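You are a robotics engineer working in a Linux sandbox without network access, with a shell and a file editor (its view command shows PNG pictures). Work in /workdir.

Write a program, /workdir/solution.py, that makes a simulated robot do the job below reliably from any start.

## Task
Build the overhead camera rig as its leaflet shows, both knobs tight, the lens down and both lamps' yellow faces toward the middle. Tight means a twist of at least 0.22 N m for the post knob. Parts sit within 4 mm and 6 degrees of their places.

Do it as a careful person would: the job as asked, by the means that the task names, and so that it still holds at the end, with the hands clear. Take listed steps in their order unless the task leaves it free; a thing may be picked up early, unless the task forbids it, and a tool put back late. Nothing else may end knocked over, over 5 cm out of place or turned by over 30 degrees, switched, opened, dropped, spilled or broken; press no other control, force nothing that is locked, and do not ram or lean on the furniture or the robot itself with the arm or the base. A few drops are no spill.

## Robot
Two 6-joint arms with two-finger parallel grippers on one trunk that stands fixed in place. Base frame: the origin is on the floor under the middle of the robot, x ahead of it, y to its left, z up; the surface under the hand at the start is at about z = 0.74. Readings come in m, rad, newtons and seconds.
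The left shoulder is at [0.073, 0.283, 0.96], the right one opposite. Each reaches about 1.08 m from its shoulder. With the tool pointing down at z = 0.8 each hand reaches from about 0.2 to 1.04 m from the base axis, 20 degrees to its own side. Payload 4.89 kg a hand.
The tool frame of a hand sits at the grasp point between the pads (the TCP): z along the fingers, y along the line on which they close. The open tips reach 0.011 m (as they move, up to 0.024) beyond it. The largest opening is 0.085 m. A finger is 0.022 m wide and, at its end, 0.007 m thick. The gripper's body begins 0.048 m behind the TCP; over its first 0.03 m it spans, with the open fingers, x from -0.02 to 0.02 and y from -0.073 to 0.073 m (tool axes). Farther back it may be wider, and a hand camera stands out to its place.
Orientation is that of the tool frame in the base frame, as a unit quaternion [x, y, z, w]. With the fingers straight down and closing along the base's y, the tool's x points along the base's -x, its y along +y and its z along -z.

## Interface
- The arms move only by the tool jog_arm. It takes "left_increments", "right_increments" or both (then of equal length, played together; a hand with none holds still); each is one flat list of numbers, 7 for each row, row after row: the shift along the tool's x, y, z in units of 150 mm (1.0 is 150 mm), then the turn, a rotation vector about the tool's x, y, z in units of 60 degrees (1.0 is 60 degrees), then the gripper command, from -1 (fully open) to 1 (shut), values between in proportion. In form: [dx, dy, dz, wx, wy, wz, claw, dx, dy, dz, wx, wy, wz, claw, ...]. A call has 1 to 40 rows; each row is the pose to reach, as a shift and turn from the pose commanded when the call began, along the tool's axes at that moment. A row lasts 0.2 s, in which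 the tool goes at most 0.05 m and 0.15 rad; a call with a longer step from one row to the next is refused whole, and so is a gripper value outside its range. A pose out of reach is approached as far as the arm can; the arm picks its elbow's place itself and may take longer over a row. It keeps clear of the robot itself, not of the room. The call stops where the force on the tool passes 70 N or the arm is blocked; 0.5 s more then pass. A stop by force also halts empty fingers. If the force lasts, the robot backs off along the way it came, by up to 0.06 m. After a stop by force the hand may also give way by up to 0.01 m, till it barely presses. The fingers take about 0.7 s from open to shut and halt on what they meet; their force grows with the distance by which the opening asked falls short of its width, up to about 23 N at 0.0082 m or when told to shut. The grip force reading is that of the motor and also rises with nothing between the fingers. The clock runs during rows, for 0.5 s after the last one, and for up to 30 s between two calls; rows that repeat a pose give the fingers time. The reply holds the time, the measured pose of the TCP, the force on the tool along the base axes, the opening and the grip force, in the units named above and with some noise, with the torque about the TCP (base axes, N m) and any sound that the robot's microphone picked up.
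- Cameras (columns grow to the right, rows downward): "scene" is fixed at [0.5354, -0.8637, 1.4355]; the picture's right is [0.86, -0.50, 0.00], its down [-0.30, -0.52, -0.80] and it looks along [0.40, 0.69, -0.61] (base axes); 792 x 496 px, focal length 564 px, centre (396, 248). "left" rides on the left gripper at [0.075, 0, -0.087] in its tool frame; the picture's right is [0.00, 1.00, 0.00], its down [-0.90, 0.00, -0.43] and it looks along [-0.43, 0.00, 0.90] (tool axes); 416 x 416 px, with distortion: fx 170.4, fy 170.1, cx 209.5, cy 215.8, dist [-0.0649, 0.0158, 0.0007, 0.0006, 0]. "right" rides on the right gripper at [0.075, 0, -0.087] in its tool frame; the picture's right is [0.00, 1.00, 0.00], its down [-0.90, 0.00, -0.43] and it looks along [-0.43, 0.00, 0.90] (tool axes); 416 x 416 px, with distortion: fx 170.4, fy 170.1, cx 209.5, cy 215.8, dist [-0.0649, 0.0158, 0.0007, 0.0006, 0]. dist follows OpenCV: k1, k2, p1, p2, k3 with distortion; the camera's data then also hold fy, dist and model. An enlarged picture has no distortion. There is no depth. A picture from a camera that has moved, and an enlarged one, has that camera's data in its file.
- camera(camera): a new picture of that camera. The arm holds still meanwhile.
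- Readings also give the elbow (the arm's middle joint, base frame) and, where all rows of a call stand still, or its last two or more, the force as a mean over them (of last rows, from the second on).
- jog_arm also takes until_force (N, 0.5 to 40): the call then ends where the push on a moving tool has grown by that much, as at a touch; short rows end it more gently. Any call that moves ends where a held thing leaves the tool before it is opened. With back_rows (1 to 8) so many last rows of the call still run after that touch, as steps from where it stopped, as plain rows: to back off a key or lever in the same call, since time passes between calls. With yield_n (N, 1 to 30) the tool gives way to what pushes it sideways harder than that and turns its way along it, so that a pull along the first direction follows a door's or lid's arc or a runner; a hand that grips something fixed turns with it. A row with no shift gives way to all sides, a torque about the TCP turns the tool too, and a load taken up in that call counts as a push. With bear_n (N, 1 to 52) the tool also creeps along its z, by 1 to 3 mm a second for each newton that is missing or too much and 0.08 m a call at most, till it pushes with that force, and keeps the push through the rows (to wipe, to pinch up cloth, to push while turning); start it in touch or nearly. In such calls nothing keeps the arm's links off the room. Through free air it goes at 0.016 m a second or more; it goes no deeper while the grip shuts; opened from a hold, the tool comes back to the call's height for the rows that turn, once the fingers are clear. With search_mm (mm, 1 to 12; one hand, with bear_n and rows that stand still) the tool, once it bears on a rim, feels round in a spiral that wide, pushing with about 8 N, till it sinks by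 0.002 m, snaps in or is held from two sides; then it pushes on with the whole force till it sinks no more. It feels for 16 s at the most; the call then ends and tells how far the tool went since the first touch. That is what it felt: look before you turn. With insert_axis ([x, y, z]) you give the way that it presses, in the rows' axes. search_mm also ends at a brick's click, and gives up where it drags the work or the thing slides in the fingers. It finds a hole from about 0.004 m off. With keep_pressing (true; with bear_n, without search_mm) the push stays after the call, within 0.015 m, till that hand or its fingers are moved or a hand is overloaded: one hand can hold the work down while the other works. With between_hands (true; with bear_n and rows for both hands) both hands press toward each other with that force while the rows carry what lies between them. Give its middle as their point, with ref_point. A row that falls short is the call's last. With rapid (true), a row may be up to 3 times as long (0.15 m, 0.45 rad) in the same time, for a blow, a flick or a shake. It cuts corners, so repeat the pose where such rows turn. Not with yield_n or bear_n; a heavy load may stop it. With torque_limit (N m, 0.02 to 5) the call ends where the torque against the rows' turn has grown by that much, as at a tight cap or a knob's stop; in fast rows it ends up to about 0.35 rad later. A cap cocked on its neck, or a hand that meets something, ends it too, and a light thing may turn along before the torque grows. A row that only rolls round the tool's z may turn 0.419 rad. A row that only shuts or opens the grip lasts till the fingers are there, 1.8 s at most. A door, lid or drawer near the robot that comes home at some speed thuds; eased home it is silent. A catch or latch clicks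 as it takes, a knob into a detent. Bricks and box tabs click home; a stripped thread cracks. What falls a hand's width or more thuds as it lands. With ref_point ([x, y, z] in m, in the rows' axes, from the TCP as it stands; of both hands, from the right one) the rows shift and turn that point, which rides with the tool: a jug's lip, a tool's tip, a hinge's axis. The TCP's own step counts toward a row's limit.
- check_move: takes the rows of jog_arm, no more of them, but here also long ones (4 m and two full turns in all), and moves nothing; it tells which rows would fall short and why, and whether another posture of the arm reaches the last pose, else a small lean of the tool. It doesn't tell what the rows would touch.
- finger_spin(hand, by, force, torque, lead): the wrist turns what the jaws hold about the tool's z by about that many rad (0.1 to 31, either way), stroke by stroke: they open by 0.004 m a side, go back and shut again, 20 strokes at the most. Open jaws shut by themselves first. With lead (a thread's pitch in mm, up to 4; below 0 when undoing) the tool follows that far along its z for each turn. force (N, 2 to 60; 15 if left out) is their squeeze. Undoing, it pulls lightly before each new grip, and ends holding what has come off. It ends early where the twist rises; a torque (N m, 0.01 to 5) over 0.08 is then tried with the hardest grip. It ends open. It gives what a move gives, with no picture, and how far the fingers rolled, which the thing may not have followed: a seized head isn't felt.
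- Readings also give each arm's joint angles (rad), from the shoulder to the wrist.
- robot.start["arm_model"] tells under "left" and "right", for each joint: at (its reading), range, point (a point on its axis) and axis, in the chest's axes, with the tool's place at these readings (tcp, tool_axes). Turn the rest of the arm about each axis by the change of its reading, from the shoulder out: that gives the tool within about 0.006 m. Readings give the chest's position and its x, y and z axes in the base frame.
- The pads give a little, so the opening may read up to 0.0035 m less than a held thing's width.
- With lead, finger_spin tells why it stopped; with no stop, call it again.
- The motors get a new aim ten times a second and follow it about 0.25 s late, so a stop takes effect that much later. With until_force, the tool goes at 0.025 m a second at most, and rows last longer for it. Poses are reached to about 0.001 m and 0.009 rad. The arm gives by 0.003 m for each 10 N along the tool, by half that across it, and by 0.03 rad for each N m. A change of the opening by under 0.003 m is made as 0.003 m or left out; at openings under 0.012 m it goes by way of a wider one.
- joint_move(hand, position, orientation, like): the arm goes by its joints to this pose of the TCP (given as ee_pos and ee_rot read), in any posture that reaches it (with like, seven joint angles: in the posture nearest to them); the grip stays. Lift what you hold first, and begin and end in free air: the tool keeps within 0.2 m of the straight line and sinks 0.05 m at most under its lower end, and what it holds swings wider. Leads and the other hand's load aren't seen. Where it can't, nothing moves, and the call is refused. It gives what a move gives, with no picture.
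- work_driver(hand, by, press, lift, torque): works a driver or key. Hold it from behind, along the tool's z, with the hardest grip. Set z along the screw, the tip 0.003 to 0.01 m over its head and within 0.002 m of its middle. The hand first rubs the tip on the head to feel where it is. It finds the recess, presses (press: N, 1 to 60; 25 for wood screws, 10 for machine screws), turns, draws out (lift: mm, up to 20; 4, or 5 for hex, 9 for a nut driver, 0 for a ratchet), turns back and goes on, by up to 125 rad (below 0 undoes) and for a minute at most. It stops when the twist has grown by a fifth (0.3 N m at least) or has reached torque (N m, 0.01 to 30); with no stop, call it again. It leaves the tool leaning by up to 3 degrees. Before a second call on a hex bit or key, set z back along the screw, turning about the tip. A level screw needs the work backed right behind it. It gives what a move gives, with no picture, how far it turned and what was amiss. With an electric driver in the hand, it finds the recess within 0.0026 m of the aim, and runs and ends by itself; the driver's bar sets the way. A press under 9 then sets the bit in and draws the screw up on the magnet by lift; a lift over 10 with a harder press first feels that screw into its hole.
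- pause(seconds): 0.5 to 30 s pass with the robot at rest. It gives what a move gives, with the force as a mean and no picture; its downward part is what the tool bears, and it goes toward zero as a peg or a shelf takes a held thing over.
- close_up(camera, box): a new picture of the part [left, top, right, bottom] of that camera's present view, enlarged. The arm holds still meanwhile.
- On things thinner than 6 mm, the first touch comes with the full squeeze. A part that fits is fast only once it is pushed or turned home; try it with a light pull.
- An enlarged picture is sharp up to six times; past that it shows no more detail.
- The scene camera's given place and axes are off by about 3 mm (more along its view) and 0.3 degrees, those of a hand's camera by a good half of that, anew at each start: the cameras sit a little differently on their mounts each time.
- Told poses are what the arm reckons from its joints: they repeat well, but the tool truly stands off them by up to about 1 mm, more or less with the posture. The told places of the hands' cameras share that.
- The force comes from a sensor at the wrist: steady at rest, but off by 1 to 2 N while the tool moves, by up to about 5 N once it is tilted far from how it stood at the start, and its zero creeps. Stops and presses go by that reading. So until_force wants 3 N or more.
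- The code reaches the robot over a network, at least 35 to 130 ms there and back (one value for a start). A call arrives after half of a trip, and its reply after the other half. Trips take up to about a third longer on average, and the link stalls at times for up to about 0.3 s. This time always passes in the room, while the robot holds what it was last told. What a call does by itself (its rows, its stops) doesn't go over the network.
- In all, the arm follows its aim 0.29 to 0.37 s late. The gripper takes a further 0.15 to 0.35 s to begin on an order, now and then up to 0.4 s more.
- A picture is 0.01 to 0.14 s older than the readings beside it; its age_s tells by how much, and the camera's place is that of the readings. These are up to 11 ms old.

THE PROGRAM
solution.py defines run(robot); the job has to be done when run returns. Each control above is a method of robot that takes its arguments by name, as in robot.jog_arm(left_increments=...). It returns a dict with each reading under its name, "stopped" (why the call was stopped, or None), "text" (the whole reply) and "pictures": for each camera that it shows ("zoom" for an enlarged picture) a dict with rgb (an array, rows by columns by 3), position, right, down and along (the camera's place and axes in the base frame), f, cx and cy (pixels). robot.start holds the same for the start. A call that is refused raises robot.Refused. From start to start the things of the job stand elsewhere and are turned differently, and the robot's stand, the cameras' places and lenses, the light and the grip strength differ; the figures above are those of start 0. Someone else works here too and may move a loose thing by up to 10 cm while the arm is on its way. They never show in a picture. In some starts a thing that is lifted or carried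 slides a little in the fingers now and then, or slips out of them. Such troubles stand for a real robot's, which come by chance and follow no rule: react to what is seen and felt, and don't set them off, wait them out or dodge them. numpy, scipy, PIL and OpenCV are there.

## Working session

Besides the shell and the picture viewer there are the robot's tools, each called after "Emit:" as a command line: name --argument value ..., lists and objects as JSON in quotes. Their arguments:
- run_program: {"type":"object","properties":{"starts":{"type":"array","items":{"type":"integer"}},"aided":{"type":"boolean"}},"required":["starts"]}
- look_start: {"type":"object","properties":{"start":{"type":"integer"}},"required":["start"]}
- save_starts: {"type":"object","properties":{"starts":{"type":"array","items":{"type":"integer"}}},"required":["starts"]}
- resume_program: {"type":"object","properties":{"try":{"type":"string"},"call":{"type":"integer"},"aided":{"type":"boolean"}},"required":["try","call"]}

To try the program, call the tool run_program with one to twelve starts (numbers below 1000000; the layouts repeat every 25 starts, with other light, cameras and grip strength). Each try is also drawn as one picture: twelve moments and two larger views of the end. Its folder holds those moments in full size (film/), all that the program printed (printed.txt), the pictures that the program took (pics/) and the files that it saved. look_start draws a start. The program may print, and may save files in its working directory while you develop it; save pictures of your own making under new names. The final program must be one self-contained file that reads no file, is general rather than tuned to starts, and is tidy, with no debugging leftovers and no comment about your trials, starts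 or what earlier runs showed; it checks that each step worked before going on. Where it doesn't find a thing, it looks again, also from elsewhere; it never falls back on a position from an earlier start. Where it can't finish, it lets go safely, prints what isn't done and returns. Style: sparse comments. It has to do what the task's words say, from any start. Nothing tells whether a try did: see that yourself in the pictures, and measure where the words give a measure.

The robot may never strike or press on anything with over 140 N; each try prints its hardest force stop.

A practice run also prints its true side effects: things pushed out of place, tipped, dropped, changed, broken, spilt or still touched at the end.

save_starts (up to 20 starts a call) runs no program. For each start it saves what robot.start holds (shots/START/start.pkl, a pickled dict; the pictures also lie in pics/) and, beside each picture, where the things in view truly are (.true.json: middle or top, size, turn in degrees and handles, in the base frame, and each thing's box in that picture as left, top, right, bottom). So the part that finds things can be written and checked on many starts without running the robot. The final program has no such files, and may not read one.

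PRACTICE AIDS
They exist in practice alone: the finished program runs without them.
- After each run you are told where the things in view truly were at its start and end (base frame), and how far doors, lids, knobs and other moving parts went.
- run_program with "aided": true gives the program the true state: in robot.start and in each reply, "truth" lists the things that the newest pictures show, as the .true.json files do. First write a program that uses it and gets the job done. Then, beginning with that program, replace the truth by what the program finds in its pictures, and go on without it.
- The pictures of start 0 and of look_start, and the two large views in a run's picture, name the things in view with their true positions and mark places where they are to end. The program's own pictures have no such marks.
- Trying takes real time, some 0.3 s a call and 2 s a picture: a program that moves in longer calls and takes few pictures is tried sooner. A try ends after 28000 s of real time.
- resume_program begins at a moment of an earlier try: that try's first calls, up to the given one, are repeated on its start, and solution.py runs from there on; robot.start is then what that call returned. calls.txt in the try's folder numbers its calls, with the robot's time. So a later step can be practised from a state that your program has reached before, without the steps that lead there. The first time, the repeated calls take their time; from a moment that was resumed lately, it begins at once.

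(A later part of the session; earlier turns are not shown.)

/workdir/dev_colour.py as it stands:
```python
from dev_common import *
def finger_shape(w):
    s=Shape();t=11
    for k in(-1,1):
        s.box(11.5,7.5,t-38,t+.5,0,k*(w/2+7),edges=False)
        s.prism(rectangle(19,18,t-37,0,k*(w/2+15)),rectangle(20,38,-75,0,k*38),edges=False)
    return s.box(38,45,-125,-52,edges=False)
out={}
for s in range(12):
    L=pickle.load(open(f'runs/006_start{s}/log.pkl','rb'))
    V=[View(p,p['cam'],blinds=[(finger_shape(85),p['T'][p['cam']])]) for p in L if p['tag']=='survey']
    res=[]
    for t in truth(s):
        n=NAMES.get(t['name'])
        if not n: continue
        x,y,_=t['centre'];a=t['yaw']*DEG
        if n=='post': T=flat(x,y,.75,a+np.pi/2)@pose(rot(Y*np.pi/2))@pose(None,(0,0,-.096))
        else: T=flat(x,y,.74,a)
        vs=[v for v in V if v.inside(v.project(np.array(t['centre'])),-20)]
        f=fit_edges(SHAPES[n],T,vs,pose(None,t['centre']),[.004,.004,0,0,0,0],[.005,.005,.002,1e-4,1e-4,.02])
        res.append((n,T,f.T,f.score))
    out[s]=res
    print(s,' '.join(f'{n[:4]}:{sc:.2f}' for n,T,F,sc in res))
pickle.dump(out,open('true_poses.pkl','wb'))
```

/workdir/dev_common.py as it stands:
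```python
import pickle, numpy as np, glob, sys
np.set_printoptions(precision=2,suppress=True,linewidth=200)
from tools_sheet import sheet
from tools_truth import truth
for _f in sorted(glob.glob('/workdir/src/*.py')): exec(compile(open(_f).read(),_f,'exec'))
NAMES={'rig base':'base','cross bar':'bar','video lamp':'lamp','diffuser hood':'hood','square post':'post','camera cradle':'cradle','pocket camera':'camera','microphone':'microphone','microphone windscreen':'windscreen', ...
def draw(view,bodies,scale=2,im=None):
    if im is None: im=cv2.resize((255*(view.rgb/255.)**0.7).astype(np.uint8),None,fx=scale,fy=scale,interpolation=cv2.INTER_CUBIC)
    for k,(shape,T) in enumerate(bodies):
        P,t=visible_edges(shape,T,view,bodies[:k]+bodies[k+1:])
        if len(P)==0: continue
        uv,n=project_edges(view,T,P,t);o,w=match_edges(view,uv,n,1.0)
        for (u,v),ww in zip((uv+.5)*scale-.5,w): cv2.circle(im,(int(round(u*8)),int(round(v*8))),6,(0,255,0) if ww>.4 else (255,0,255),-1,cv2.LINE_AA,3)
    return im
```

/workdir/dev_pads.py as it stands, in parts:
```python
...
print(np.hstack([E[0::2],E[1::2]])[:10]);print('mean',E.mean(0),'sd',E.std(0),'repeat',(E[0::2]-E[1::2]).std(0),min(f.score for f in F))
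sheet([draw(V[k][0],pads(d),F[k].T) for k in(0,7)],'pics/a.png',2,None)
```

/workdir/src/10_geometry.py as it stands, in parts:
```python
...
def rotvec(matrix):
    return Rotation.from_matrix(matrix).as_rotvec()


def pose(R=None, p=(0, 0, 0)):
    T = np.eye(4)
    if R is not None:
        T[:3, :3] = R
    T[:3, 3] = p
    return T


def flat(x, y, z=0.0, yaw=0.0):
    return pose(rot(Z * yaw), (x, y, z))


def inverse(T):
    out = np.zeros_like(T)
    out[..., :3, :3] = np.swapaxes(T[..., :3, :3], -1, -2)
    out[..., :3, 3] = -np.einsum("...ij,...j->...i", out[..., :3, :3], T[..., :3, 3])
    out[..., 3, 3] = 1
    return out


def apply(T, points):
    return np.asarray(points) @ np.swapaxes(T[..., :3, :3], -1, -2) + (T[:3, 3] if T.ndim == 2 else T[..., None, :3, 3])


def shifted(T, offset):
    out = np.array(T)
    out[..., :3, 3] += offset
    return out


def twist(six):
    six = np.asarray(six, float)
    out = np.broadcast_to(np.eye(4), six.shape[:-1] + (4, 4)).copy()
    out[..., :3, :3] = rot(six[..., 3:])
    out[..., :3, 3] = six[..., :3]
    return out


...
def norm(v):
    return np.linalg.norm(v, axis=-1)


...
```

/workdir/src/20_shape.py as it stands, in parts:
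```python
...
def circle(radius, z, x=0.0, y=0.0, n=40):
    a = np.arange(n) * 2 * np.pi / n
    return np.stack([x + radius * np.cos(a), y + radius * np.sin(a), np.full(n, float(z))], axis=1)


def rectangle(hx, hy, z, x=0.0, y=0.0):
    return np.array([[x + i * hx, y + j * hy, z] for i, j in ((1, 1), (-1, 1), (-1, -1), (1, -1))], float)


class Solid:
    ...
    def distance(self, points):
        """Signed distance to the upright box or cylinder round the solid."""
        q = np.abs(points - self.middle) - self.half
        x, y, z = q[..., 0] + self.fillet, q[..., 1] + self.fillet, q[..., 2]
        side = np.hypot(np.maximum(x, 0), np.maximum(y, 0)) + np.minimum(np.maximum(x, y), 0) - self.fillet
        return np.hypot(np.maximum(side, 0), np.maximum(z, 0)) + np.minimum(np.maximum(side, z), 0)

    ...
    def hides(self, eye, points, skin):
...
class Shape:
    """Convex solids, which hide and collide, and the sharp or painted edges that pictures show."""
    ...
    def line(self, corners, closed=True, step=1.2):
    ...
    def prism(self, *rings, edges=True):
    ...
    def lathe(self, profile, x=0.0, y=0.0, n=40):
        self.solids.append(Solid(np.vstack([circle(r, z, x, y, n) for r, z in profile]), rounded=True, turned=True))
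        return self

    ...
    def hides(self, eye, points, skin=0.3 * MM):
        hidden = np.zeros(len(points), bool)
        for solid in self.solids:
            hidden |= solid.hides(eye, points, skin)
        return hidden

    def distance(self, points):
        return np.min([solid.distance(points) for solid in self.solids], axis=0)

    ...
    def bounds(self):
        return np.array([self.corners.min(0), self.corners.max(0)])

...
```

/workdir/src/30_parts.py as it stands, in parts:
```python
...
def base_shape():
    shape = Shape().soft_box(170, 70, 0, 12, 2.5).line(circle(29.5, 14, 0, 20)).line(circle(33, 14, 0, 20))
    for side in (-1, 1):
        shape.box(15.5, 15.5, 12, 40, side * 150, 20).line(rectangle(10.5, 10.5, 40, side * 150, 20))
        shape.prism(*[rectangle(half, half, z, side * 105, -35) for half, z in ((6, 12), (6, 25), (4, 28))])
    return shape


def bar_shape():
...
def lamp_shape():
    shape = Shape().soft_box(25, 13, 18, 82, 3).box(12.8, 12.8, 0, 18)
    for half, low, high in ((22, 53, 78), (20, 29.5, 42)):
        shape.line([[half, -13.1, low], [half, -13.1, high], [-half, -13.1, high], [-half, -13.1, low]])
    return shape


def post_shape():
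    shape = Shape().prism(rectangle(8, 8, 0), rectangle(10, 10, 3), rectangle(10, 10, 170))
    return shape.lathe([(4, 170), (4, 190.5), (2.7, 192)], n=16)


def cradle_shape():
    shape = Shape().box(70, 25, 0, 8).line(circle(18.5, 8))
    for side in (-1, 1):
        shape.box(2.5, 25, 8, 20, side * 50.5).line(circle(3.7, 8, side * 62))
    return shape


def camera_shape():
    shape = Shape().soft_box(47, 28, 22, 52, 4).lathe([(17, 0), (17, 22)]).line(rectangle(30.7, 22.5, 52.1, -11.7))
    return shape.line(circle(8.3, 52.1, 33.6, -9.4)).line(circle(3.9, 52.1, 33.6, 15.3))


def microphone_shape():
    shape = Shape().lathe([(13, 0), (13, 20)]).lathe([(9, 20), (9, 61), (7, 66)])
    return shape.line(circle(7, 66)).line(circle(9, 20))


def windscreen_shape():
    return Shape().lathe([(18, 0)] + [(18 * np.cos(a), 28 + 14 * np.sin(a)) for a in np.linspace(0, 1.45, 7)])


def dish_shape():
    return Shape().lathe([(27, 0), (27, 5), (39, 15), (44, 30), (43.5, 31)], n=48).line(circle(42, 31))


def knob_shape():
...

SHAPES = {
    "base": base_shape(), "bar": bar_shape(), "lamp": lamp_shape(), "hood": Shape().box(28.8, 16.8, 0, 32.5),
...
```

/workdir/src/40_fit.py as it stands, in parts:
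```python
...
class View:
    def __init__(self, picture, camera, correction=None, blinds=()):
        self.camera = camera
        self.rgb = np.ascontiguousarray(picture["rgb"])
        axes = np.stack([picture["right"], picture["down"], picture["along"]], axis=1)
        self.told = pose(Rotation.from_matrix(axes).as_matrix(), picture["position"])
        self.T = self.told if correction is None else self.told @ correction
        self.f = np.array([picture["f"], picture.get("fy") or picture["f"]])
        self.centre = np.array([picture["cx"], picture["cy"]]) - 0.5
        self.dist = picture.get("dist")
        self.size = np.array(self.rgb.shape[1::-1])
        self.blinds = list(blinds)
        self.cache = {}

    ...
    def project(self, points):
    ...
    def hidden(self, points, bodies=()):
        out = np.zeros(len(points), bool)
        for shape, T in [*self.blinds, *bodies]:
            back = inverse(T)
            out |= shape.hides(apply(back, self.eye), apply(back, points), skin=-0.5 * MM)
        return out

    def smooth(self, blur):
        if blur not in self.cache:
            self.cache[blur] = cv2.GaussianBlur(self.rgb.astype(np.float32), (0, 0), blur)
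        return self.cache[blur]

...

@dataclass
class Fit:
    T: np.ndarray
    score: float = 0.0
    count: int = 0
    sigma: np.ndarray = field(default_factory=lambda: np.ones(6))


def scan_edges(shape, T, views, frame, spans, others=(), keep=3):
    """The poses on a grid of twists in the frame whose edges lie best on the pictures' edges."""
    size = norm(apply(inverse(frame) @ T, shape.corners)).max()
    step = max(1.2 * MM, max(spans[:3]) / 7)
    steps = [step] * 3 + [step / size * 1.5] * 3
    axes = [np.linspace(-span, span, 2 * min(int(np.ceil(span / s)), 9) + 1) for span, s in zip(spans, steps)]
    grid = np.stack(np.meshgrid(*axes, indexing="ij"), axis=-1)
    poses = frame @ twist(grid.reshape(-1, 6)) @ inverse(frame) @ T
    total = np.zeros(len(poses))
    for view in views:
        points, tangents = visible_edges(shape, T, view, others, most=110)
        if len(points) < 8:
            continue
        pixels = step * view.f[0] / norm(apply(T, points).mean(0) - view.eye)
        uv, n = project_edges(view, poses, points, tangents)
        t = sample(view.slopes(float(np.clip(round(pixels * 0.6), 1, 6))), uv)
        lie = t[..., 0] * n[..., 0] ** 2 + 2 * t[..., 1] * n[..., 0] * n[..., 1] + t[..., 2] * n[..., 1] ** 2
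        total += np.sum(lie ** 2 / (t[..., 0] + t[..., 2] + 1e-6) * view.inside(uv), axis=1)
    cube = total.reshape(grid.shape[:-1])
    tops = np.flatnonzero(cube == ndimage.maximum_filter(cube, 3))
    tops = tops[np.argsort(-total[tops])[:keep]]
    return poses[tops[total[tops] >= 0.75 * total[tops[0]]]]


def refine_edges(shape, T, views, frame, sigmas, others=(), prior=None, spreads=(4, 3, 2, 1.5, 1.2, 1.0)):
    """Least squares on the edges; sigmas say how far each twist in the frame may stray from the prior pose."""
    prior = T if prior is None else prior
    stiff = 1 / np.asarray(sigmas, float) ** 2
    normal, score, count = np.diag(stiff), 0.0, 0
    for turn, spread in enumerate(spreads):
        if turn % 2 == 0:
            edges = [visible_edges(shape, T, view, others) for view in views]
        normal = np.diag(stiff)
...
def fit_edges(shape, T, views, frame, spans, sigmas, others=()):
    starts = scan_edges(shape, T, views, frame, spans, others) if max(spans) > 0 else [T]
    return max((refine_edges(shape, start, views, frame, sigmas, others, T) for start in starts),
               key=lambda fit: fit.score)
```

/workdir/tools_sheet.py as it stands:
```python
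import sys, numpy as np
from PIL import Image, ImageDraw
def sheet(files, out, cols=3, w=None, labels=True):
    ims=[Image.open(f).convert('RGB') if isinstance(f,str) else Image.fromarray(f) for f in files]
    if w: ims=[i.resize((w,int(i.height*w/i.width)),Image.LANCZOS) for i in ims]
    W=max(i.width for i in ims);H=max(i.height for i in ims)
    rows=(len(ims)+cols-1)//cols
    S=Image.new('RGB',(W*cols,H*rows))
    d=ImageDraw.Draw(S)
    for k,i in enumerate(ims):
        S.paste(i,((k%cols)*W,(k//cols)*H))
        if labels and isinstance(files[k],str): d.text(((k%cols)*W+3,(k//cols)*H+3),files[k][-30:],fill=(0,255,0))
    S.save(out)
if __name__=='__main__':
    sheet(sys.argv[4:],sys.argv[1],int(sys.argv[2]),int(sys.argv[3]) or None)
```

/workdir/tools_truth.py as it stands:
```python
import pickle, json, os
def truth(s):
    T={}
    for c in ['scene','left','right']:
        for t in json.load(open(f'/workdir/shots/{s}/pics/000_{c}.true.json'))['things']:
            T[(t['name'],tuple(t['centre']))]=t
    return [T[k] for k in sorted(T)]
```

```bash
cd /workdir && python3 - <<'EOF'
p='/workdir/src/40_fit.py';s=open(p).read()
s=s.replace('''    def __init__(self, picture, camera, correction=None, blinds=()):
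        self.camera = camera
''','''    def __init__(self, picture, camera, T=None, blinds=()):
        self.camera = camera
''').replace('''        self.T = self.told if correction is None else self.told @ correction
''','''        self.T = self.told if T is None else T
''').replace('''    def smooth(self, blur):
''','''    def mask(self, bodies, grow=0):
        out = np.zeros(self.size[::-1], np.uint8)
        for shape, T in bodies:
            for solid in shape.solids:
                corners = apply(T, solid.corners)
                if ((corners - self.eye) @ self.T[:3, 2]).max() > 0:
                    cv2.fillConvexPoly(out, cv2.convexHull(np.round(self.project(corners)).astype(np.int32)), 1)
        return (cv2.dilate(out, np.ones((2 * grow + 1, 2 * grow + 1), np.uint8)) if grow else out) > 0

    def smooth(self, blur):
''')
open(p,'w').write(s)
EOF
cat > dev_colour2.py <<'EOF'
from dev_common import *
exec(open('dev_colour.py').read().split('out={}')[0].split('import *')[1])
P=pickle.load(open('true_poses.pkl','rb'))
rng=np.random.default_rng(0)
data={}
def feats(v):
    l=np.log(v.smooth(0.8)+8)
    return np.dstack([l[...,0]-l[...,1],l[...,1]-l[...,2],l[...,1]])
for s in range(12):
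    L=pickle.load(open(f'runs/006_start{s}/log.pkl','rb'))
    V=[View(p,p['cam'],blinds=[(finger_shape(85),p['T'][p['cam']])]) for p in L if p['tag']=='survey']
    B=[(SHAPES[n],F) for n,T,F,sc in P[s]]
    table=Shape().box(300,450,-1,0,920,-50)
    rows=[]
    for v in V:
        F=feats(v);M=[v.mask([b]) for b in B];cnt=np.sum(M,0);fing=v.mask(v.blinds,3)
        wood=v.mask([(table,flat(0,0,.74))])&~v.mask(B,3)&~fing
        if wood.sum()<3000: continue
        w=np.median(F[wood],0);rows.append((v.camera,w))
        def add(k,m):
            x=F[m]-w
            if len(x): data.setdefault(k,[]).append(x[rng.integers(len(x),size=min(len(x)//10+1,400))])
        add('wood',wood&(np.arange(416)[:,None]<250))
        for (n,_,_,_),m in zip(P[s],M): add(n,(cv2.erode((m&(cnt==1)).astype(np.uint8),np.ones((5,5)))>0)&~fing)
    for c in HANDS:
        W=np.array([w for k,w in rows if k==c]);print(s,c,np.median(W,0),W.std(0),W[:,2].min().round(2),W[:,2].max().round(2))
ims=[]
for k,x in data.items():
    x=np.vstack(x)
    h1=np.histogram2d(x[:,1],x[:,0],(100,100),((-1.5,1.5),(-1.2,1.8)))[0][::-1]
    h2=np.histogram2d(x[:,2],x[:,0]+x[:,1],(100,100),((-2,1),(-1.5,1.5)))[0][::-1]
    im=np.hstack([np.log1p(h1/h1.max()*300),np.log1p(h2/h2.max()*300)])/5.7*255
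    im=cv2.resize(im.astype(np.uint8),None,fx=2.5,fy=2.5,interpolation=0);im=np.dstack([im]*3)
    for u in(100,375): im[:,u]=(0,90,0)
    im[125,:250]=(0,90,0);im[83,250:]=(0,90,0);im[:,250]=255
    cv2.putText(im,k,(5,20),0,.6,(255,255,0));ims.append(im)
    print(k,np.percentile(x,[5,50,95],axis=0).T.ravel())
sheet(ims,'pics/a.png',3,None)
pickle.dump(data,open('colours.pkl','wb'))
EOF
python3 dev_colour2.py
```

```text
0 left [0.26 0.4  4.85] [0.01 0.02 0.07] 4.7 4.98
0 right [0.28 0.43 4.84] [0.01 0.01 0.1 ] 4.6 4.93
1 left [0.25 0.38 4.87] [0.01 0.02 0.07] 4.8 5.06
1 right [0.23 0.39 4.81] [0.01 0.03 0.11] 4.58 4.98
2 left [0.24 0.39 4.84] [0.01 0.02 0.08] 4.64 4.94
2 right [0.23 0.37 4.93] [0.01 0.01 0.12] 4.6 5.03
3 left [0.22 0.39 4.82] [0.01 0.02 0.1 ] 4.63 4.95
3 right [0.24 0.4  4.88] [0.01 0.01 0.11] 4.66 5.06
4 left [0.24 0.38 4.87] [0.01 0.02 0.13] 4.57 4.98
4 right [0.21 0.38 4.86] [0.01 0.01 0.12] 4.55 4.99
5 left [0.25 0.41 4.68] [0.01 0.02 0.11] 4.42 4.82
5 right [0.27 0.41 4.62] [0.01 0.01 0.1 ] 4.41 4.79
6 left [0.27 0.39 4.78] [0.01 0.01 0.07] 4.69 4.89
6 right [0.26 0.4  4.82] [0.01 0.01 0.12] 4.54 4.94
7 left [0.26 0.42 4.77] [0.01 0.02 0.08] 4.65 4.9
7 right [0.28 0.42 4.79] [0.01 0.01 0.13] 4.52 5.0
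8 left [0.25 0.39 4.78] [0.02 0.07 0.08] 4.67 4.96
8 right [0.27 0.41 4.78] [0.01 0.01 0.1 ] 4.6 4.93
9 left [0.24 0.37 4.71] [0.01 0.02 0.07] 4.63 4.83
9 right [0.25 0.4  4.73] [0.01 0.01 0.11] 4.53 4.89
10 left [0.24 0.41 4.73] [0.04 0.07 0.07] 4.68 4.9
10 right [0.27 0.42 4.78] [0.01 0.01 0.09] 4.54 4.93
11 left [0.25 0.4  4.79] [0.01 0.02 0.11] 4.65 4.99
11 right [0.26 0.42 4.77] [0.01 0.01 0.12] 4.53 4.99
wood [-0.17 -0.    0.03 -0.27 -0.01  0.03 -0.28  0.03  0.3 ]
cradle [ 0.04  0.98  1.32 -0.26 -0.19  0.03 -1.61 -0.9  -0.23]
bar [-0.71 -0.6  -0.1  -0.83 -0.78 -0.33 -0.59 -0.21  0.08]
hood [-0.23 -0.19 -0.1  -0.35 -0.3  -0.2  -0.2   0.55  0.71]
microphone [-0.2  -0.07  0.02 -0.33 -0.18 -0.01 -1.46 -0.28  0.35]
windscreen [ 0.1   0.14  0.21  0.79  1.01  1.11 -0.51  0.03  0.3 ]
camera [-0.54 -0.28 -0.03 -0.52 -0.39 -0.15 -1.26 -0.42  0.14]
base [-0.24 -0.22 -0.17 -0.38 -0.36 -0.29 -1.21 -0.33 -0.14]
lamp [-0.2  -0.09  0.03 -0.35 -0.21  0.47 -1.45 -0.88  0.16]
post [-0.22 -0.19  0.02 -0.36 -0.31  0.02 -0.36  0.24  0.65]
knob [ 0.69  0.98  1.12 -0.26 -0.21 -0.01 -1.29 -0.83 -0.54]
dish [-0.21 -0.2  -0.1  -0.31 -0.29 -0.17 -0.1   0.39  0.58]
```

View /workdir/pics/a.png

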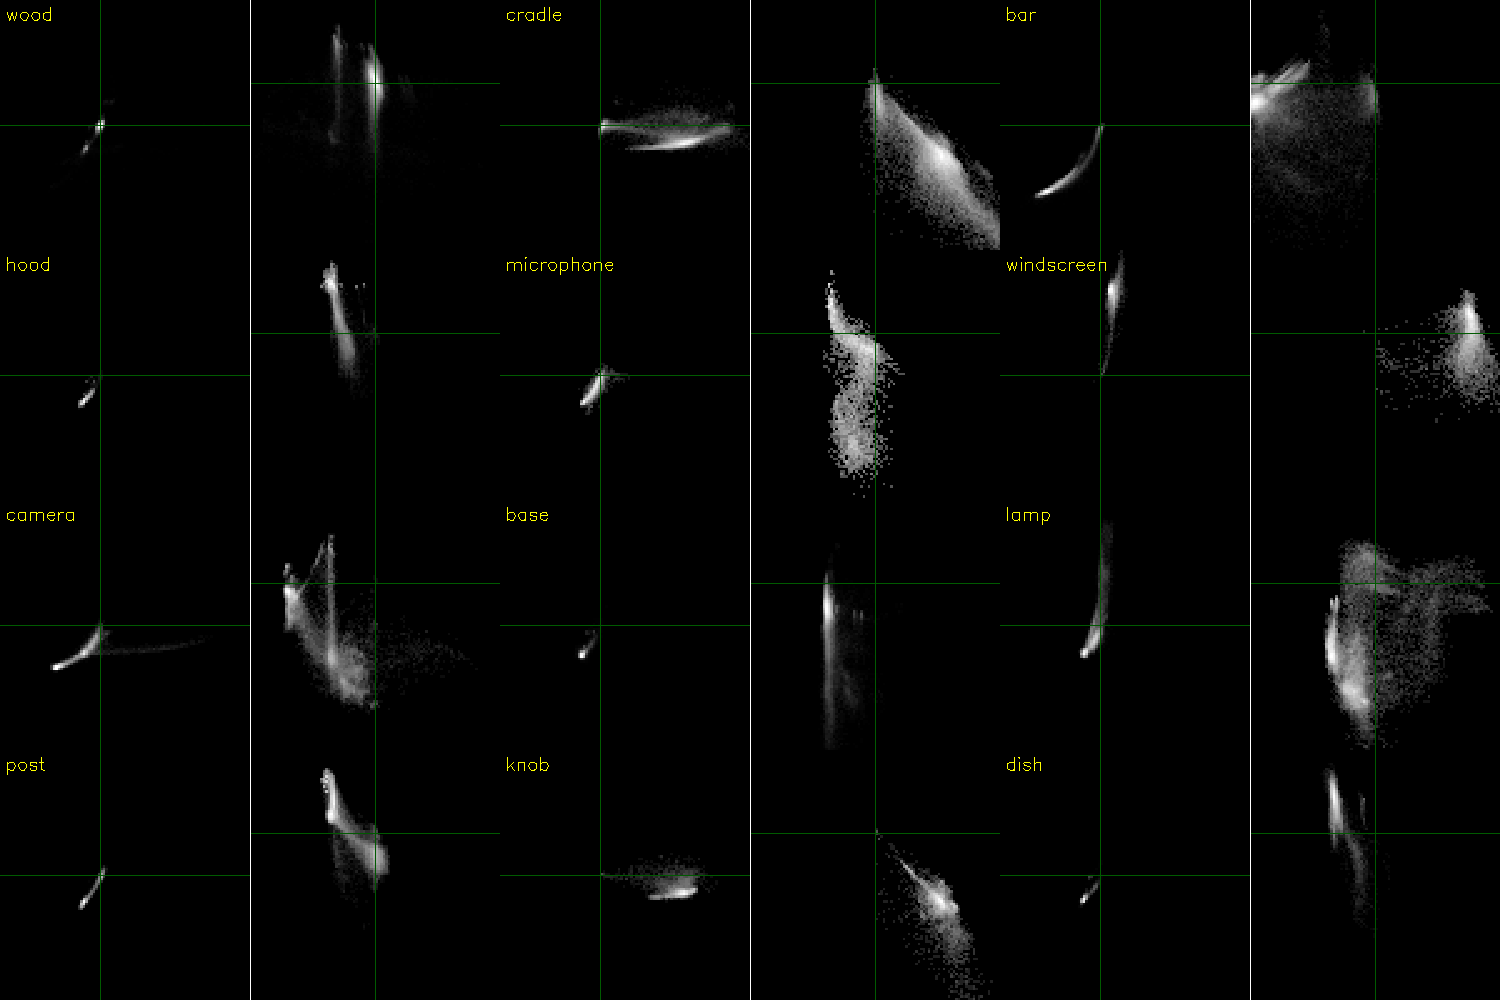

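```bash
cd /workdir && python3 - <<'EOF'
p='/workdir/src/30_parts.py';s=open(p).read()
s=s[:s.index('SHAPES = {')]
s+='''@dataclass
class Pinch:
    """The pads close along the axis on the point; reaches list how far past it the tips may go."""
    point: tuple
    axis: tuple
    width: float
    reaches: tuple
    cost: float = 0.0


ROUND = 24
UPRIGHT, OVER, ON_SIDE, ON_END = np.zeros(3), X * np.pi, X * np.pi / 2, Y * np.pi / 2
RIM = (np.cos(18 * DEG), 0, -np.sin(18 * DEG))


@dataclass(eq=False)
class Kind:
    name: str
    count: int
    shape: Shape
    turns: int
    paint: tuple
    pinches: list
    depth: float = 0.0
    rests: tuple = (UPRIGHT,)
    marks: tuple = ()

    @cached_property
    def middle(self):
        return self.shape.bounds.mean(0)

    @cached_property
    def symmetries(self):
        return twist(np.outer(np.arange(self.turns) * 2 * np.pi / self.turns, [0, 0, 0, 0, 0, 1]))

    def resting(self, rest):
        """The pose on a level at height zero, with the middle over the origin."""
        T = pose(rot(rest))
        middle = apply(T, self.middle)
        return shifted(T, (-middle[0], -middle[1], -apply(T, self.shape.corners)[:, 2].min()))


def patch(xs, ys, zs):
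    return np.array(list(itertools.product(xs, ys, zs))) * MM


KINDS = {kind.name: kind for kind in (
    Kind("base", 1, base_shape(), 1, ("grey", "dark"), []),
    Kind("dish", 1, dish_shape(), ROUND, ("pale",), [Pinch((41, 0, 24), RIM, 3, (8, 4))],
         depth=3, rests=(UPRIGHT, OVER)),
    Kind("lamp", 2, lamp_shape(), 1, ("dark", "grey", "yellow"),
         [Pinch((0, 0, 62), Y, 26, (16, 8)), Pinch((0, 0, 62), X, 50, (16, 8, 3), 0.1)],
         depth=16, rests=(UPRIGHT, ON_SIDE, -ON_SIDE, ON_END, -ON_END, OVER),
         marks=(("yellow", patch(range(-15, 16, 5), [-13.5], [33, 36, 39])),)),
    Kind("hood", 2, Shape().box(28.8, 16.8, 0, 32.5), 2, ("pale",),
         [Pinch((0, 0, 21), Y, 33.6, (10, 5)), Pinch((0, 0, 21), X, 57.6, (10, 5), 0.2)],
         depth=30, rests=(UPRIGHT, ON_SIDE, OVER)),
    Kind("post", 2, post_shape(), 4, ("pale",),
         [Pinch((0, 0, z), Y, 20, (7, 4, 1), abs(z - 100) / 100) for z in (85, 105, 125, 145)],
         depth=28, rests=(ON_END, UPRIGHT),
         marks=(("pale", np.vstack([patch([10.2, -10.2], [-6, 6], [8, 16]), patch([-6, 6], [10.2, -10.2], [8, 16])])),)),
    Kind("bar", 1, bar_shape(), 1, ("blue",),
         [Pinch((x, 0, 5), Y, 50, (2.5, 1, -0.5, -2, -3.5), abs(x) / 50) for x in (0, -25, 25)],
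         depth=22, rests=(UPRIGHT,), marks=(("pale", patch([98, 100, 102], [-2, 0, 2], [28.2])),)),
    Kind("knob", 2, knob_shape(), 5, ("red",), [Pinch((1.4, 0, 17), X, 37, (9, 5))],
         depth=12, rests=(UPRIGHT, OVER)),
    Kind("cradle", 1, cradle_shape(), 2, ("red",),
         [Pinch((x, 0, 4), Y, 50, (2, 0.5, -1, -2.5, -4), abs(x) / 50) for x in (0, -25, 25)],
         depth=12, rests=(UPRIGHT, OVER)),
    Kind("camera", 1, camera_shape(), 1, ("dark", "grey", "blue"), [Pinch((0, 0, 38), Y, 56, (10, 6))],
         depth=26, rests=(UPRIGHT, OVER, ON_SIDE, -ON_SIDE),
         marks=(("blue", patch([-36, -30, -24], [-15, 0, 15], [52.3])), ("pale", patch([31, 36], [-12, -7], [52.3])))),
    Kind("microphone", 1, microphone_shape(), ROUND, ("dark", "grey", "pale"), [Pinch((0, 0, 45), Y, 18, (14, 7))],
         depth=18, rests=(UPRIGHT, ON_END + Y * 0.066), marks=(("dark", circle(13.2, 8, n=12) * MM),)),
    Kind("windscreen", 1, windscreen_shape(), ROUND, ("yellow",), [Pinch((0, 0, 20), Y, 36, (10, 6))],
         depth=34, rests=(UPRIGHT, ON_END)),
)}


@dataclass(eq=False)
class Part:
    kind: Kind
    T: np.ndarray
    score: float = 0.0
    parent: "Part" = None

    @property
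    def body(self):
        return self.kind.shape, self.T

    @property
    def middle(self):
        return apply(self.T, self.kind.middle)
'''
open(p,'w').write(s)
EOF
cat > src/35_kinematics.py <<'EOF'


# ---------------------------------------------------------------- the arm's build
# Joints: heading, shoulder, elbow, then the tool's pitch, sideways lean and roll.

UPPER, FORE, OFFSET, WRIST, TOOL = 0.425, 0.392, 0.134, 0.1, 0.242
LONGEST = 0.804
OPEN = 0.085
DOWN = np.diag([-1.0, 1.0, -1.0])


def shoulder(side):
    return np.array([0.06, side * 0.42, 0.96])


def heading_axes(heading):
    c, s = np.cos(heading), np.sin(heading)
    return np.stack([c, s, 0 * c], axis=-1), np.stack([-s, c, 0 * c], axis=-1)


def solve_joints(side, T):
    """Joints for tool poses, and by how much each pose lies within comfortable reach (below zero: not at all)."""
    x, z = T[..., :3, 0], T[..., :3, 2]
    wrist = T[..., :3, 3] - TOOL * z - shoulder(side)
    out = np.sqrt(np.maximum(wrist[..., 0] ** 2 + wrist[..., 1] ** 2 - OFFSET ** 2, 1e-6))
    heading = np.arctan2(wrist[..., 1], wrist[..., 0]) + side * np.arctan2(OFFSET, out)
    ahead, left = heading_axes(heading)
    lean = np.arcsin(np.clip(np.sum(z * left, axis=-1), -1, 1))
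    pitch = np.arctan2(np.sum(z * ahead, axis=-1), -z[..., 2])
    back = -np.cos(pitch)[..., None] * ahead - np.sin(pitch)[..., None] * Z
    roll = np.arctan2(np.sum(x * np.cross(z, back), axis=-1), np.sum(x * back, axis=-1))
    far, high = out - WRIST * np.cos(pitch), wrist[..., 2] - WRIST * np.sin(pitch)
    span = np.hypot(far, high)
    elbow = np.arccos(np.clip((span ** 2 - UPPER ** 2 - FORE ** 2) / (2 * UPPER * FORE), -1, 1))
    lift = np.arctan2(far, high) - np.arctan2(FORE * np.sin(elbow), UPPER + FORE * np.cos(elbow))
    spare = np.min([LONGEST - span, span - 0.25, far - 0.1, 0.2 * (168 * DEG - np.abs(roll)),
                    0.2 * (65 * DEG - np.abs(lean)), 0.2 * (pitch + 70 * DEG), 0.2 * (100 * DEG - pitch)], axis=0)
    return np.stack([heading, lift, elbow, pitch, lean, roll], axis=-1), spare


def forward(side, q):
    """Tool poses, and balls that cover the links behind the gripper."""
    ahead, left = heading_axes(q[..., 0])
    _, lift, elbow, pitch, lean, roll = np.moveaxis(q[..., None], -2, 0)
    first = shoulder(side) + UPPER * (np.sin(lift) * ahead + np.cos(lift) * Z)
    second = first + FORE * (np.sin(lift + elbow) * ahead + np.cos(lift + elbow) * Z)
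    link = np.cos(pitch) * ahead + np.sin(pitch) * Z
    z = np.cos(lean) * (np.sin(pitch) * ahead - np.cos(pitch) * Z) + np.sin(lean) * left
    x = -np.cos(roll) * link - np.sin(roll) * np.cross(z, link)
    third = second - side * OFFSET * left
    wrist = third + WRIST * link
    T = np.zeros(q.shape[:-1] + (4, 4))
    T[..., :3, :] = np.stack([x, np.cross(z, x), z, wrist + TOOL * z], axis=-1)
    T[..., 3, 3] = 1
    centres = [first + (second - first) * t for t in (0, 0.3, 0.5, 0.7, 0.85)]
    centres += [second + side * left * d for d in (0.025, -0.025, -0.08)]
    centres += [third + link * d for d in (-0.025, 0.03)] + [wrist + z * d for d in (-0.025, 0.02, 0.06)]
    return T, np.stack(centres, axis=-2)


LINK_RADII = np.array([0.075, 0.055, 0.05, 0.05, 0.05] + [0.052] * 8)


def tip(width):
    """How far the fingertips stand beyond the TCP."""
    return np.sqrt(0.0575 ** 2 - (0.037 - (0.0853 - width) / 2) ** 2) - 0.033


@lru_cache
def hand_balls(width_mm):
    half, end = width_mm / 2, tip(width_mm * MM) / MM
    balls = []
    for k in (-1, 1):
        balls += [(x, k * (half + 3.5), end - 3.5, 3.5) for x in (-7.5, 0, 7.5)]
        balls += [(x, k * (half + 7), end - back, 7) for x in (-5, 5) for back in (12, 22, 32)]
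        balls += [(x, k * (half + 19), end - 49, 14) for x in (-5, 5)]
        balls += [(0, k * (half * 0.7 + 26), -55, 20), (0, k * 50, -82, 24), (0, k * 20, -68, 20)]
    balls += [(0, 0, -68, 20), (0, 0, -95, 38), (0, 0, -125, 41), (0, 0, -155, 43)]
    balls += [(82, 0, -102, 23), (58, 0, -118, 20), (-42, 0, -100, 20), (-42, 0, -117, 20)]
    return np.array(balls) * MM


@lru_cache
def hand_shape(width_mm):
    half, end = width_mm / 2, tip(width_mm * MM) / MM
    shape = Shape().box(22, 24, -75, -47, edges=False).lathe([(34, -62), (39, -75), (39, -125)], n=16)
    for k in (-1, 1):
        shape.box(11.3, 7.3, end - 38, end + 0.5, 0, k * (half + 7), edges=False)
        shape.prism(rectangle(19, 18, end - 37, 0, k * (half + 16)), rectangle(20, 35, -75, 0, k * 40), edges=False)
    return shape


def pad_edges(width_mm):
    shape, end = Shape(), tip(width_mm * MM) / MM
    for k in (-1, 1):
        face, back, root = k * width_mm / 2, k * (width_mm / 2 + 6.6), end - 37.3
        shape.line([[11, face, end - 4], [11, face, root], [-11, face, root], [-11, face, end - 4]], False, 0.6)
        shape.line([[11, back, end - 4], [11, back, root], [11, face, root]], False, 0.6)
        shape.line([[7, face, end], [-7, face, end]], False, 0.6)
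    return shape
EOF
cat > src/45_detect.py <<'EOF'


# ---------------------------------------------------------------- finding parts by colour and outline

COLOURS = ("wood", "red", "yellow", "blue", "pale", "grey", "dark")
CELL = 4 * MM
LEVELS = np.array([4, 10, 17, 25, 35, 47, 60, 75]) * MM
AREA = np.array([[0.54, -0.76], [1.26, 0.68]])


def tones(view):
    light = np.log(view.smooth(0.8) + 8)
    return np.dstack([light[..., 0] - light[..., 1], light[..., 1] - light[..., 2], light[..., 1]])


def wood_tone(views):
    """The commonest warm hue in the pictures, with its usual brightness."""
    pixels = np.vstack([tones(view)[::4, ::4].reshape(-1, 3) for view in views])
    pixels = pixels[(pixels[:, 0] + pixels[:, 1] > 0.38) & (pixels[:, 2] > 3.8)]
    for spread in (0.2, 0.1, 0.05):
        pixels = pixels[norm(pixels[:, :2] - np.median(pixels[:, :2], axis=0)) < spread]
    return np.median(pixels, axis=0)


def colours(view):
    if "colours" not in view.cache:
        red, yellow, light = np.moveaxis(tones(view) - view.wood, 2, 0)
        wood = (np.abs(red) < 0.08) & (np.abs(yellow) < 0.11) & (light > -0.9) & (light < 0.45)
        tests = [wood, red > 0.35, yellow > 0.3, red < -0.38, light > -0.05, light > -0.62]
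        view.cache["colours"] = np.select(tests, range(len(tests)), len(tests)).astype(np.uint8)
    return view.cache["colours"]


def painted(labels, paint):
    return np.array([name in paint for name in COLOURS])[labels]


def gather(view, image, points):
    """Which points lie in the picture, and the image's values there."""
    uv = np.round(view.project(points)).astype(int)
    inside = np.flatnonzero(view.inside(uv, 0))
    return inside, image[uv[inside, 1], uv[inside, 0]]


class Volume:
    """For cells just above the table: the share of the pictures that show each colour there."""

    def __init__(self, views, known):
        self.axes = [np.arange(low, high, CELL) for low, high in AREA.T]
        cells = np.stack(np.meshgrid(*self.axes, TABLE + LEVELS, indexing="ij"), axis=-1)
        points = cells.reshape(-1, 3).astype(np.float32)
        votes = np.zeros((len(COLOURS) + 1, len(points)), np.float32)
        for view in views:
            labels = np.where(view.mask(view.blinds + [part.body for part in known], 2), len(COLOURS), colours(view))
            inside, label = gather(view, labels, points)
            votes[label, inside] += 1
        seen = votes[:-1].sum(0)
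        self.share = (votes[:-1] / np.maximum(seen, 2)).reshape(-1, *cells.shape[:3])

    def propose(self, kind, rest, most):
        T = kind.resting(rest)
        reach = np.abs(apply(T, kind.shape.corners)[:, :2]).max(0) + 14 * MM
        probes = np.stack(np.meshgrid(*[np.arange(-r, r, 2 * MM) for r in reach], LEVELS, indexing="ij"), axis=-1)
        gap = kind.shape.distance(apply(inverse(T), probes.reshape(-1, 3))).reshape(probes.shape[:3])
        under = np.minimum.accumulate(gap[..., ::-1], axis=2)[..., ::-1]
        inner, outer = probes[gap < -1.5 * MM], probes[(under > 7 * MM) & (under < 12 * MM)]
        picker = np.random.default_rng(0)
        inner, outer = (group[picker.permutation(len(group))[:70]] for group in (inner, outer))
        paint = sum(self.share[COLOURS.index(name)] for name in kind.paint)
        free = np.minimum(self.share[0] * 2.5, 1)
        spots = np.argwhere(ndimage.maximum_filter(paint.max(2), 5) > 0.5)
        size = norm(reach)
        level = kind.turns == ROUND and not np.any(rest[:2] % np.pi)
        yaws = [0.0] if level or size < 0.05 else np.arange(0, np.pi, 9 * MM / size)

        def mean(cube, group, yaw, at):
            offset = np.round(apply(flat(0, 0, 0, yaw), group)[:, :2] / CELL).astype(int)
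            i, j = (np.clip(at[:, None, k] + offset[:, k], 0, cube.shape[k] - 1) for k in (0, 1))
            return cube[i, j, np.searchsorted(LEVELS, group[:, 2] - 1e-6)].mean(1)

        best, turn = np.zeros(paint.shape[:2]), np.zeros(paint.shape[:2])
        for yaw in yaws:
            at = spots[mean(paint, inner[:8], yaw, spots) > 0.35]
            score = mean(paint, inner, yaw, at) ** 2 * (0.1 + mean(free, outer, yaw, at) - 0.1 * mean(paint, outer, yaw, at))
            better = score > best[tuple(at.T)]
            best[tuple(at[better].T)], turn[tuple(at[better].T)] = score[better], yaw
        tops = np.argwhere((best == ndimage.maximum_filter(best, 7)) & (best > max(0.08, 0.4 * best.max())))
        tops = tops[np.argsort(-best[tuple(tops.T)])[:most]]
        return [flat(self.axes[0][i], self.axes[1][j], TABLE, turn[i, j]) @ T for i, j in tops]


def views_of(kind, T, views, most=6):
    """The pictures that show the most of a part."""
    points = apply(T, kind.shape.balls[:, :3])
    shown = [np.mean(view.inside(view.project(points), 6) & ~view.hidden(points))
             / norm(points.mean(0) - view.eye) for view in views]
    return [views[k] for k in np.argsort(shown)[::-1][:most] if shown[k] > 0.25 * max(shown)]


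def colour_match(kind, T, views, others=()):
    """How well the part's paint fills its outline and ends there, and how well its marks show (-1 to 1)."""
    fill, rim, marks = np.zeros(2), np.zeros(2), np.zeros(2)
    for view in views:
        labels = colours(view)
        paint = painted(labels, kind.paint)
        shown = ~view.mask([*view.blinds, *others], 1)
        grow = max(1, round(1.5 * MM * view.f[0] / norm(apply(T, kind.middle) - view.eye)))
        body = [(kind.shape, T)]
        inner, outer = view.mask(body) & shown, view.mask(body, 4 * grow) & ~view.mask(body, grow) & shown
        fill += np.sum(paint[inner] + 0.5 * (~paint[inner] & (labels[inner] > 0))), inner.sum()
        rim += np.sum((labels[outer] == 0) + 0.6 * (~paint[outer] & (labels[outer] > 0))), outer.sum()
        for colour, points in kind.marks:
            points = points[~kind.shape.hides(apply(inverse(T), view.eye), points, 0.0)]
            points = apply(T, points)
            label = gather(view, labels, points[~view.hidden(points, others)])[1]
            marks += np.sum(np.where(label == COLOURS.index(colour), 1, -1)), len(label)
    return fill[0] / (fill[1] + 1), rim[0] / (rim[1] + 1), marks[0] / (marks[1] + 6)


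def fit_resting(kind, T, views, others=(), span=6 * MM, turn=None, flips=True):
    """Fits a part that lies on a level, either way round where that makes a difference."""
    frame = pose(None, apply(T, kind.middle))
    size = norm(kind.shape.bounds[1] - kind.middle)
    spun = kind.turns == ROUND and abs(T[2, 2]) > 0.9
    turn = 0 if spun else np.pi / 5 if kind.turns == 5 else min(1.5 * span / size, 0.5) if turn is None else turn
    starts = [T]
    if flips and (kind.turns == 1 or abs(T[2, 2]) < 0.9):
        starts.append(frame @ flat(0, 0, 0, np.pi) @ inverse(frame) @ T)
    found = []
    for start in starts:
        fit = fit_edges(kind.shape, start, views, frame, [span, span, 0, 0, 0, turn],
                        [0.02, 0.02, 0.7 * MM, 1e-4, 1e-4, 1e-4 if spun else 0.5], others)
        fill, rim, marks = colour_match(kind, fit.T, views, others)
        found.append(Part(kind, fit.T, fit.score * (fit.count > 20) * fill * rim * (1 + 0.2 * marks)))
    return sorted(found, key=lambda part: -part.score)


def overlap(a, b):
    return b.kind.shape.distance(apply(inverse(b.T) @ a.T, a.kind.shape.balls[:, :3])).min() < -2 * MM


def detect(views, wanted, known, toppled=False):
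    """The best matches for a list of kinds, clear of the known parts and of each other."""
    volume = Volume(views, known)
    others = [part.body for part in known]
    found = []
    for kind in dict.fromkeys(wanted):
        for rest in kind.rests if toppled else kind.rests[:1]:
            for T in volume.propose(kind, rest, 2 + 2 * wanted.count(kind)):
                found.append(fit_resting(kind, T, views_of(kind, T, views), others)[0])
    taken, missing = [], list(wanted)
    for part in sorted(found, key=lambda part: -part.score):
        if part.kind in missing and part.score > 0.14 and not any(
                overlap(part, other) or overlap(other, part) for other in taken + known):
            taken.append(part)
            missing.remove(part.kind)
    return taken
EOF
sed -i 's/^        self.blinds = list(blinds)/        self.blinds = list(blinds)\n        self.wood = None/' src/40_fit.py
cat >> dev_common.py <<'EOF'
def load_survey(s,folder=None):
    L=pickle.load(open(folder or f'/workdir/runs/006_start{s}/log.pkl','rb'))
    V=[]
    for h in HANDS:
        p=[p for p in L if p['tag']=='fingers' and p['cam']==h][0];v=View(p,h);T=p['T'][h]
        f=fit_edges(pad_edges(85.3),T,[v],T,[.006]*3+[0]*3,[.004]*3+[.001]*3)
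        mount=inverse(f.T)@v.told
        W=[View(p,h,p['T'][h]@mount,[(hand_shape(85),p['T'][h])]) for p in L if p['tag']=='survey' and p['cam']==h]
        w=wood_tone(W)
        for v in W: v.wood=w
        V+=W
    return V
EOF
cat > dev_detect.py <<'EOF'
from dev_common import *
import time
P=pickle.load(open('true_poses.pkl','rb'))
for s in map(int,sys.argv[1:]):
    t0=time.time();V=load_survey(s)
    wanted=[k for k in KINDS.values() for _ in range(k.count)]
    vol=Volume(V,[]);t1=time.time();line=[]
    for kind in KINDS.values():
        out=[]
        for T in vol.propose(kind,kind.rests[0],2+2*kind.count):
            F=fit_resting(kind,T,views_of(kind,T,V))
            p=F[0];ok=False
            for n,T0,_,_ in P[s]:
                if n==kind.name and norm(apply(T0,kind.middle)-p.middle)<.006:
                    ok=min(norm(rotvec((inverse(T0@S)@p.T)[:3,:3])) for S in kind.symmetries)<.15
                    ok='+' if ok else 'FLIP'
            out.append(f"{p.score:.2f}{ok or ''}"+(f"/{F[1].score:.2f}" if ok and len(F)>1 else ''))
        line.append(kind.name[:4]+' '+' '.join(out))
    print(s,f'{t1-t0:.1f}s {time.time()-t1:.1f}s',' | '.join(line))
EOF
(OMP_NUM_THREADS=1 python3 dev_detect.py 0 1 2 3 4 5 > /tmp/a.txt 2>&1 & OMP_NUM_THREADS=1 python3 dev_detect.py 6 7 8 9 10 11 > /tmp/b.txt 2>&1; wait; cat /tmp/a.txt /tmp/b.txt)
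```

```text
0 1.8s 34.0s base 0.56+/0.21 0.09 0.04 | dish 0.62+ 0.01 0.01 0.01 | lamp 0.12FLIP/0.10 0.69+/0.60 0.11 0.09 0.06 0.03 | hood 0.55+ 0.74+ 0.13 0.08 0.12 0.05 | post 0.45+/0.30 0.47+/0.34 0.06 0.06 0.06 0.07 | bar 0.28 0.46+/0.38 0.22 0.17 | knob 0.59+ 0.60+ 0.10 0.07 0.09 0.10 | crad 0.62+ 0.04 0.04 | came 0.71+/0.33 0.09 0.08 0.04 | micr 0.06 0.07 0.07 0.04 | wind 0.57+
1 1.4s 33.0s base 0.65+/0.25 0.08 0.04 | dish 0.63+ 0.05 0.03 0.05 | lamp 0.11 0.07 0.14 0.04 0.09 0.06 | hood 0.79+ 0.70+ 0.12 0.09 0.07 0.05 | post 0.47+/0.30 0.42+/0.41 0.45+/0.27 0.07 0.07 0.06 | bar 0.38 0.75+/0.57 0.28 0.15 | knob 0.61+ 0.61+ 0.09 0.07 0.08 0.09 | crad 0.60+ | came 0.70+/0.32 0.09 0.09 0.10 | micr 0.04 0.07 0.05 0.04 | wind 0.55+
2 1.7s 34.1s base 0.58+/0.22 0.04 0.07 0.06 | dish 0.61+ 0.08 0.06 0.08 | lamp 0.11 0.46+/0.29 0.09 0.03 0.07 0.11 | hood 0.73+ 0.68+ 0.15 0.11 0.11 0.14 | post 0.41 0.45+/0.29 0.08 0.06 0.07 0.08 | bar 0.26 0.52+/0.40 0.20 0.16 | knob 0.60+ 0.56+ 0.12 0.09 0.12 0.10 | crad 0.56+ 0.07 0.04 | came 0.85+/0.40 0.14 0.13 0.04 | micr 0.06 0.06 0.07 0.06 | wind 0.60+
3 1.4s 32.4s base 0.65+/0.25 0.09 0.03 0.06 | dish 0.62+ 0.04 | lamp 0.54+/0.43 0.09 0.04 0.06 0.09 0.05 | hood 0.76+ 0.70+ 0.14 0.09 0.10 0.10 | post 0.41+/0.29 0.45+/0.33 0.40 0.05 0.05 0.04 | bar 0.65+/0.50 0.44+/0.41 0.29 0.31 | knob 0.66+ 0.68+ 0.11 0.09 0.12 0.10 | crad 0.63+ | came 0.75+/0.35 0.13 0.13 0.12 | micr 0.05 0.08 0.08 0.03 | wind 0.67+
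4 1.5s 34.2s base 0.61+/0.23 0.04 0.14 0.07 | dish 0.64+ 0.06 0.04 0.05 | lamp 0.10 0.12 0.10 0.02 0.06 0.05 | hood 0.73+ 0.70+ 0.12 0.09 0.13 0.10 | post 0.42+/0.29 0.48+/0.30 0.16 0.20 0.08 0.08 | bar 0.61+/0.54 0.67+/0.53 0.36 0.22 | knob 0.65+ 0.64+ 0.10 0.13 | crad 0.62+ | came 0.81+/0.39 0.04 0.03 0.09 | micr 0.04 0.04 0.06 0.05 | wind 0.62+
5 1.4s 32.6s base 0.57+/0.19 0.07 0.14 0.11 | dish 0.69+ 0.07 0.07 | lamp 0.52+/0.39 0.67+/0.37 0.03 0.06 0.05 0.08 | hood 0.68+ 0.71+ 0.13 0.10 0.05 0.06 | post 0.43 0.41 0.06 0.08 0.08 0.08 | bar 0.32 0.31 0.27 0.19 | knob 0.59+ 0.57+ 0.10 0.10 0.09 | crad 0.57+ 0.11 0.06 | came 0.61+/0.28 0.11 0.15 0.15 | micr 0.08 0.04 0.09 0.08 | wind 0.48+
6 1.3s 32.9s base 0.60+/0.22 0.04 0.06 0.04 | dish 0.66+ 0.10 0.07 0.08 | lamp 0.13 0.17 0.06 0.02 0.06 0.07 | hood 0.70+ 0.14 0.72+ 0.08 0.11 0.03 | post 0.44+/0.39 0.42 0.40+/0.34 0.19 0.19 0.07 | bar 0.55+/0.42 0.40+/0.37 0.23 0.21 | knob 0.60+ 0.60+ 0.07 0.10 0.10 0.06 | crad 0.58+ 0.03 | came 0.83+/0.38 0.07 0.04 0.03 | micr 0.54+ 0.10 0.05 0.02 | wind 0.50+
7 1.8s 36.2s base 0.54+/0.22 0.04 0.06 0.09 | dish 0.57+ 0.08 0.07 0.01 | lamp 0.61+/0.30 0.21FLIP/0.15 0.07 0.03 0.05 0.03 | hood 0.71+ 0.67+ 0.15 0.07 0.05 0.06 | post 0.37+/0.27 0.43+/0.36 0.06 0.07 0.07 0.06 | bar 0.26 0.40+/0.32 0.18 | knob 0.63+ 0.64+ 0.10 0.08 0.09 0.07 | crad 0.55 0.12 | came 0.79+/0.38 0.13 0.08 0.04 | micr 0.07 0.06 0.04 0.04 | wind 0.71+
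8 1.3s 31.6s base 0.62+/0.23 0.07 0.15 0.04 | dish 0.52+ 0.02 0.01 0.01 | lamp 0.32FLIP/0.18 0.30FLIP/0.18 0.04 0.08 0.06 0.09 | hood 0.71+ 0.66+ 0.12 0.06 0.10 0.05 | post 0.42 0.05 0.04 0.05 0.05 0.09 | bar 0.56+/0.46 0.54+/0.45 0.25 0.17 | knob 0.62+ 0.60+ 0.12 0.09 0.09 | crad 0.62+ 0.11 0.09 | came 0.85+/0.41 0.09 0.15 0.03 | micr 0.04 0.07 0.07 0.07 | wind 0.59+
9 1.5s 34.2s base 0.65+/0.24 0.04 0.05 0.03 | dish 0.74+ | lamp 0.14FLIP/0.10 0.15 0.09 0.06 0.04 0.07 | hood 0.77+ 0.70+ 0.16 0.08 0.10 0.09 | post 0.51+/0.36 0.49+/0.35 0.08 0.08 0.08 0.08 | bar 0.68+/0.54 0.36 0.33 0.23 | knob 0.65+ 0.66+ 0.13 0.10 0.11 0.10 | crad 0.62+ 0.06 | came 0.75+/0.37 0.05 0.09 0.08 | micr 0.05 0.05 0.04 0.04 | wind 0.63+
10 1.6s 35.9s base 0.68+/0.26 0.05 0.15 0.04 | dish 0.66+ 0.07 0.09 0.09 | lamp 0.80+/0.45 0.08 0.08 0.09 0.08 0.06 | hood 0.77+ 0.78+ 0.13 0.09 0.05 0.10 | post 0.55 0.48+/0.34 0.08 0.07 0.08 0.06 | bar 0.36 0.66+/0.48 0.40 0.31 | knob 0.62+ 0.67+ 0.14 0.10 0.11 | crad 0.67+ | came 0.73+/0.35 0.05 0.12 0.12 | micr 0.06 0.08 0.51+ 0.11 | wind 0.64+
11 1.6s 35.5s base 0.66+/0.28 0.04 0.05 0.03 | dish 0.64+ 0.07 0.01 0.02 | lamp 0.76+/0.37 0.12 0.07 0.04 0.07 0.06 | hood 0.76+ 0.72+ 0.14 0.09 0.05 0.05 | post 0.48+/0.47 0.51+/0.36 0.42 0.07 0.06 0.06 | bar 0.38 0.66+/0.52 0.34 0.27 | knob 0.59+ 0.62+ 0.11 0.09 0.10 0.10 | crad 0.55+ 0.08 0.04 0.08 | came 0.65+/0.24 0.09 0.10 0.07 | micr 0.09 0.08 0.06 0.07 | wind 0.61+
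```

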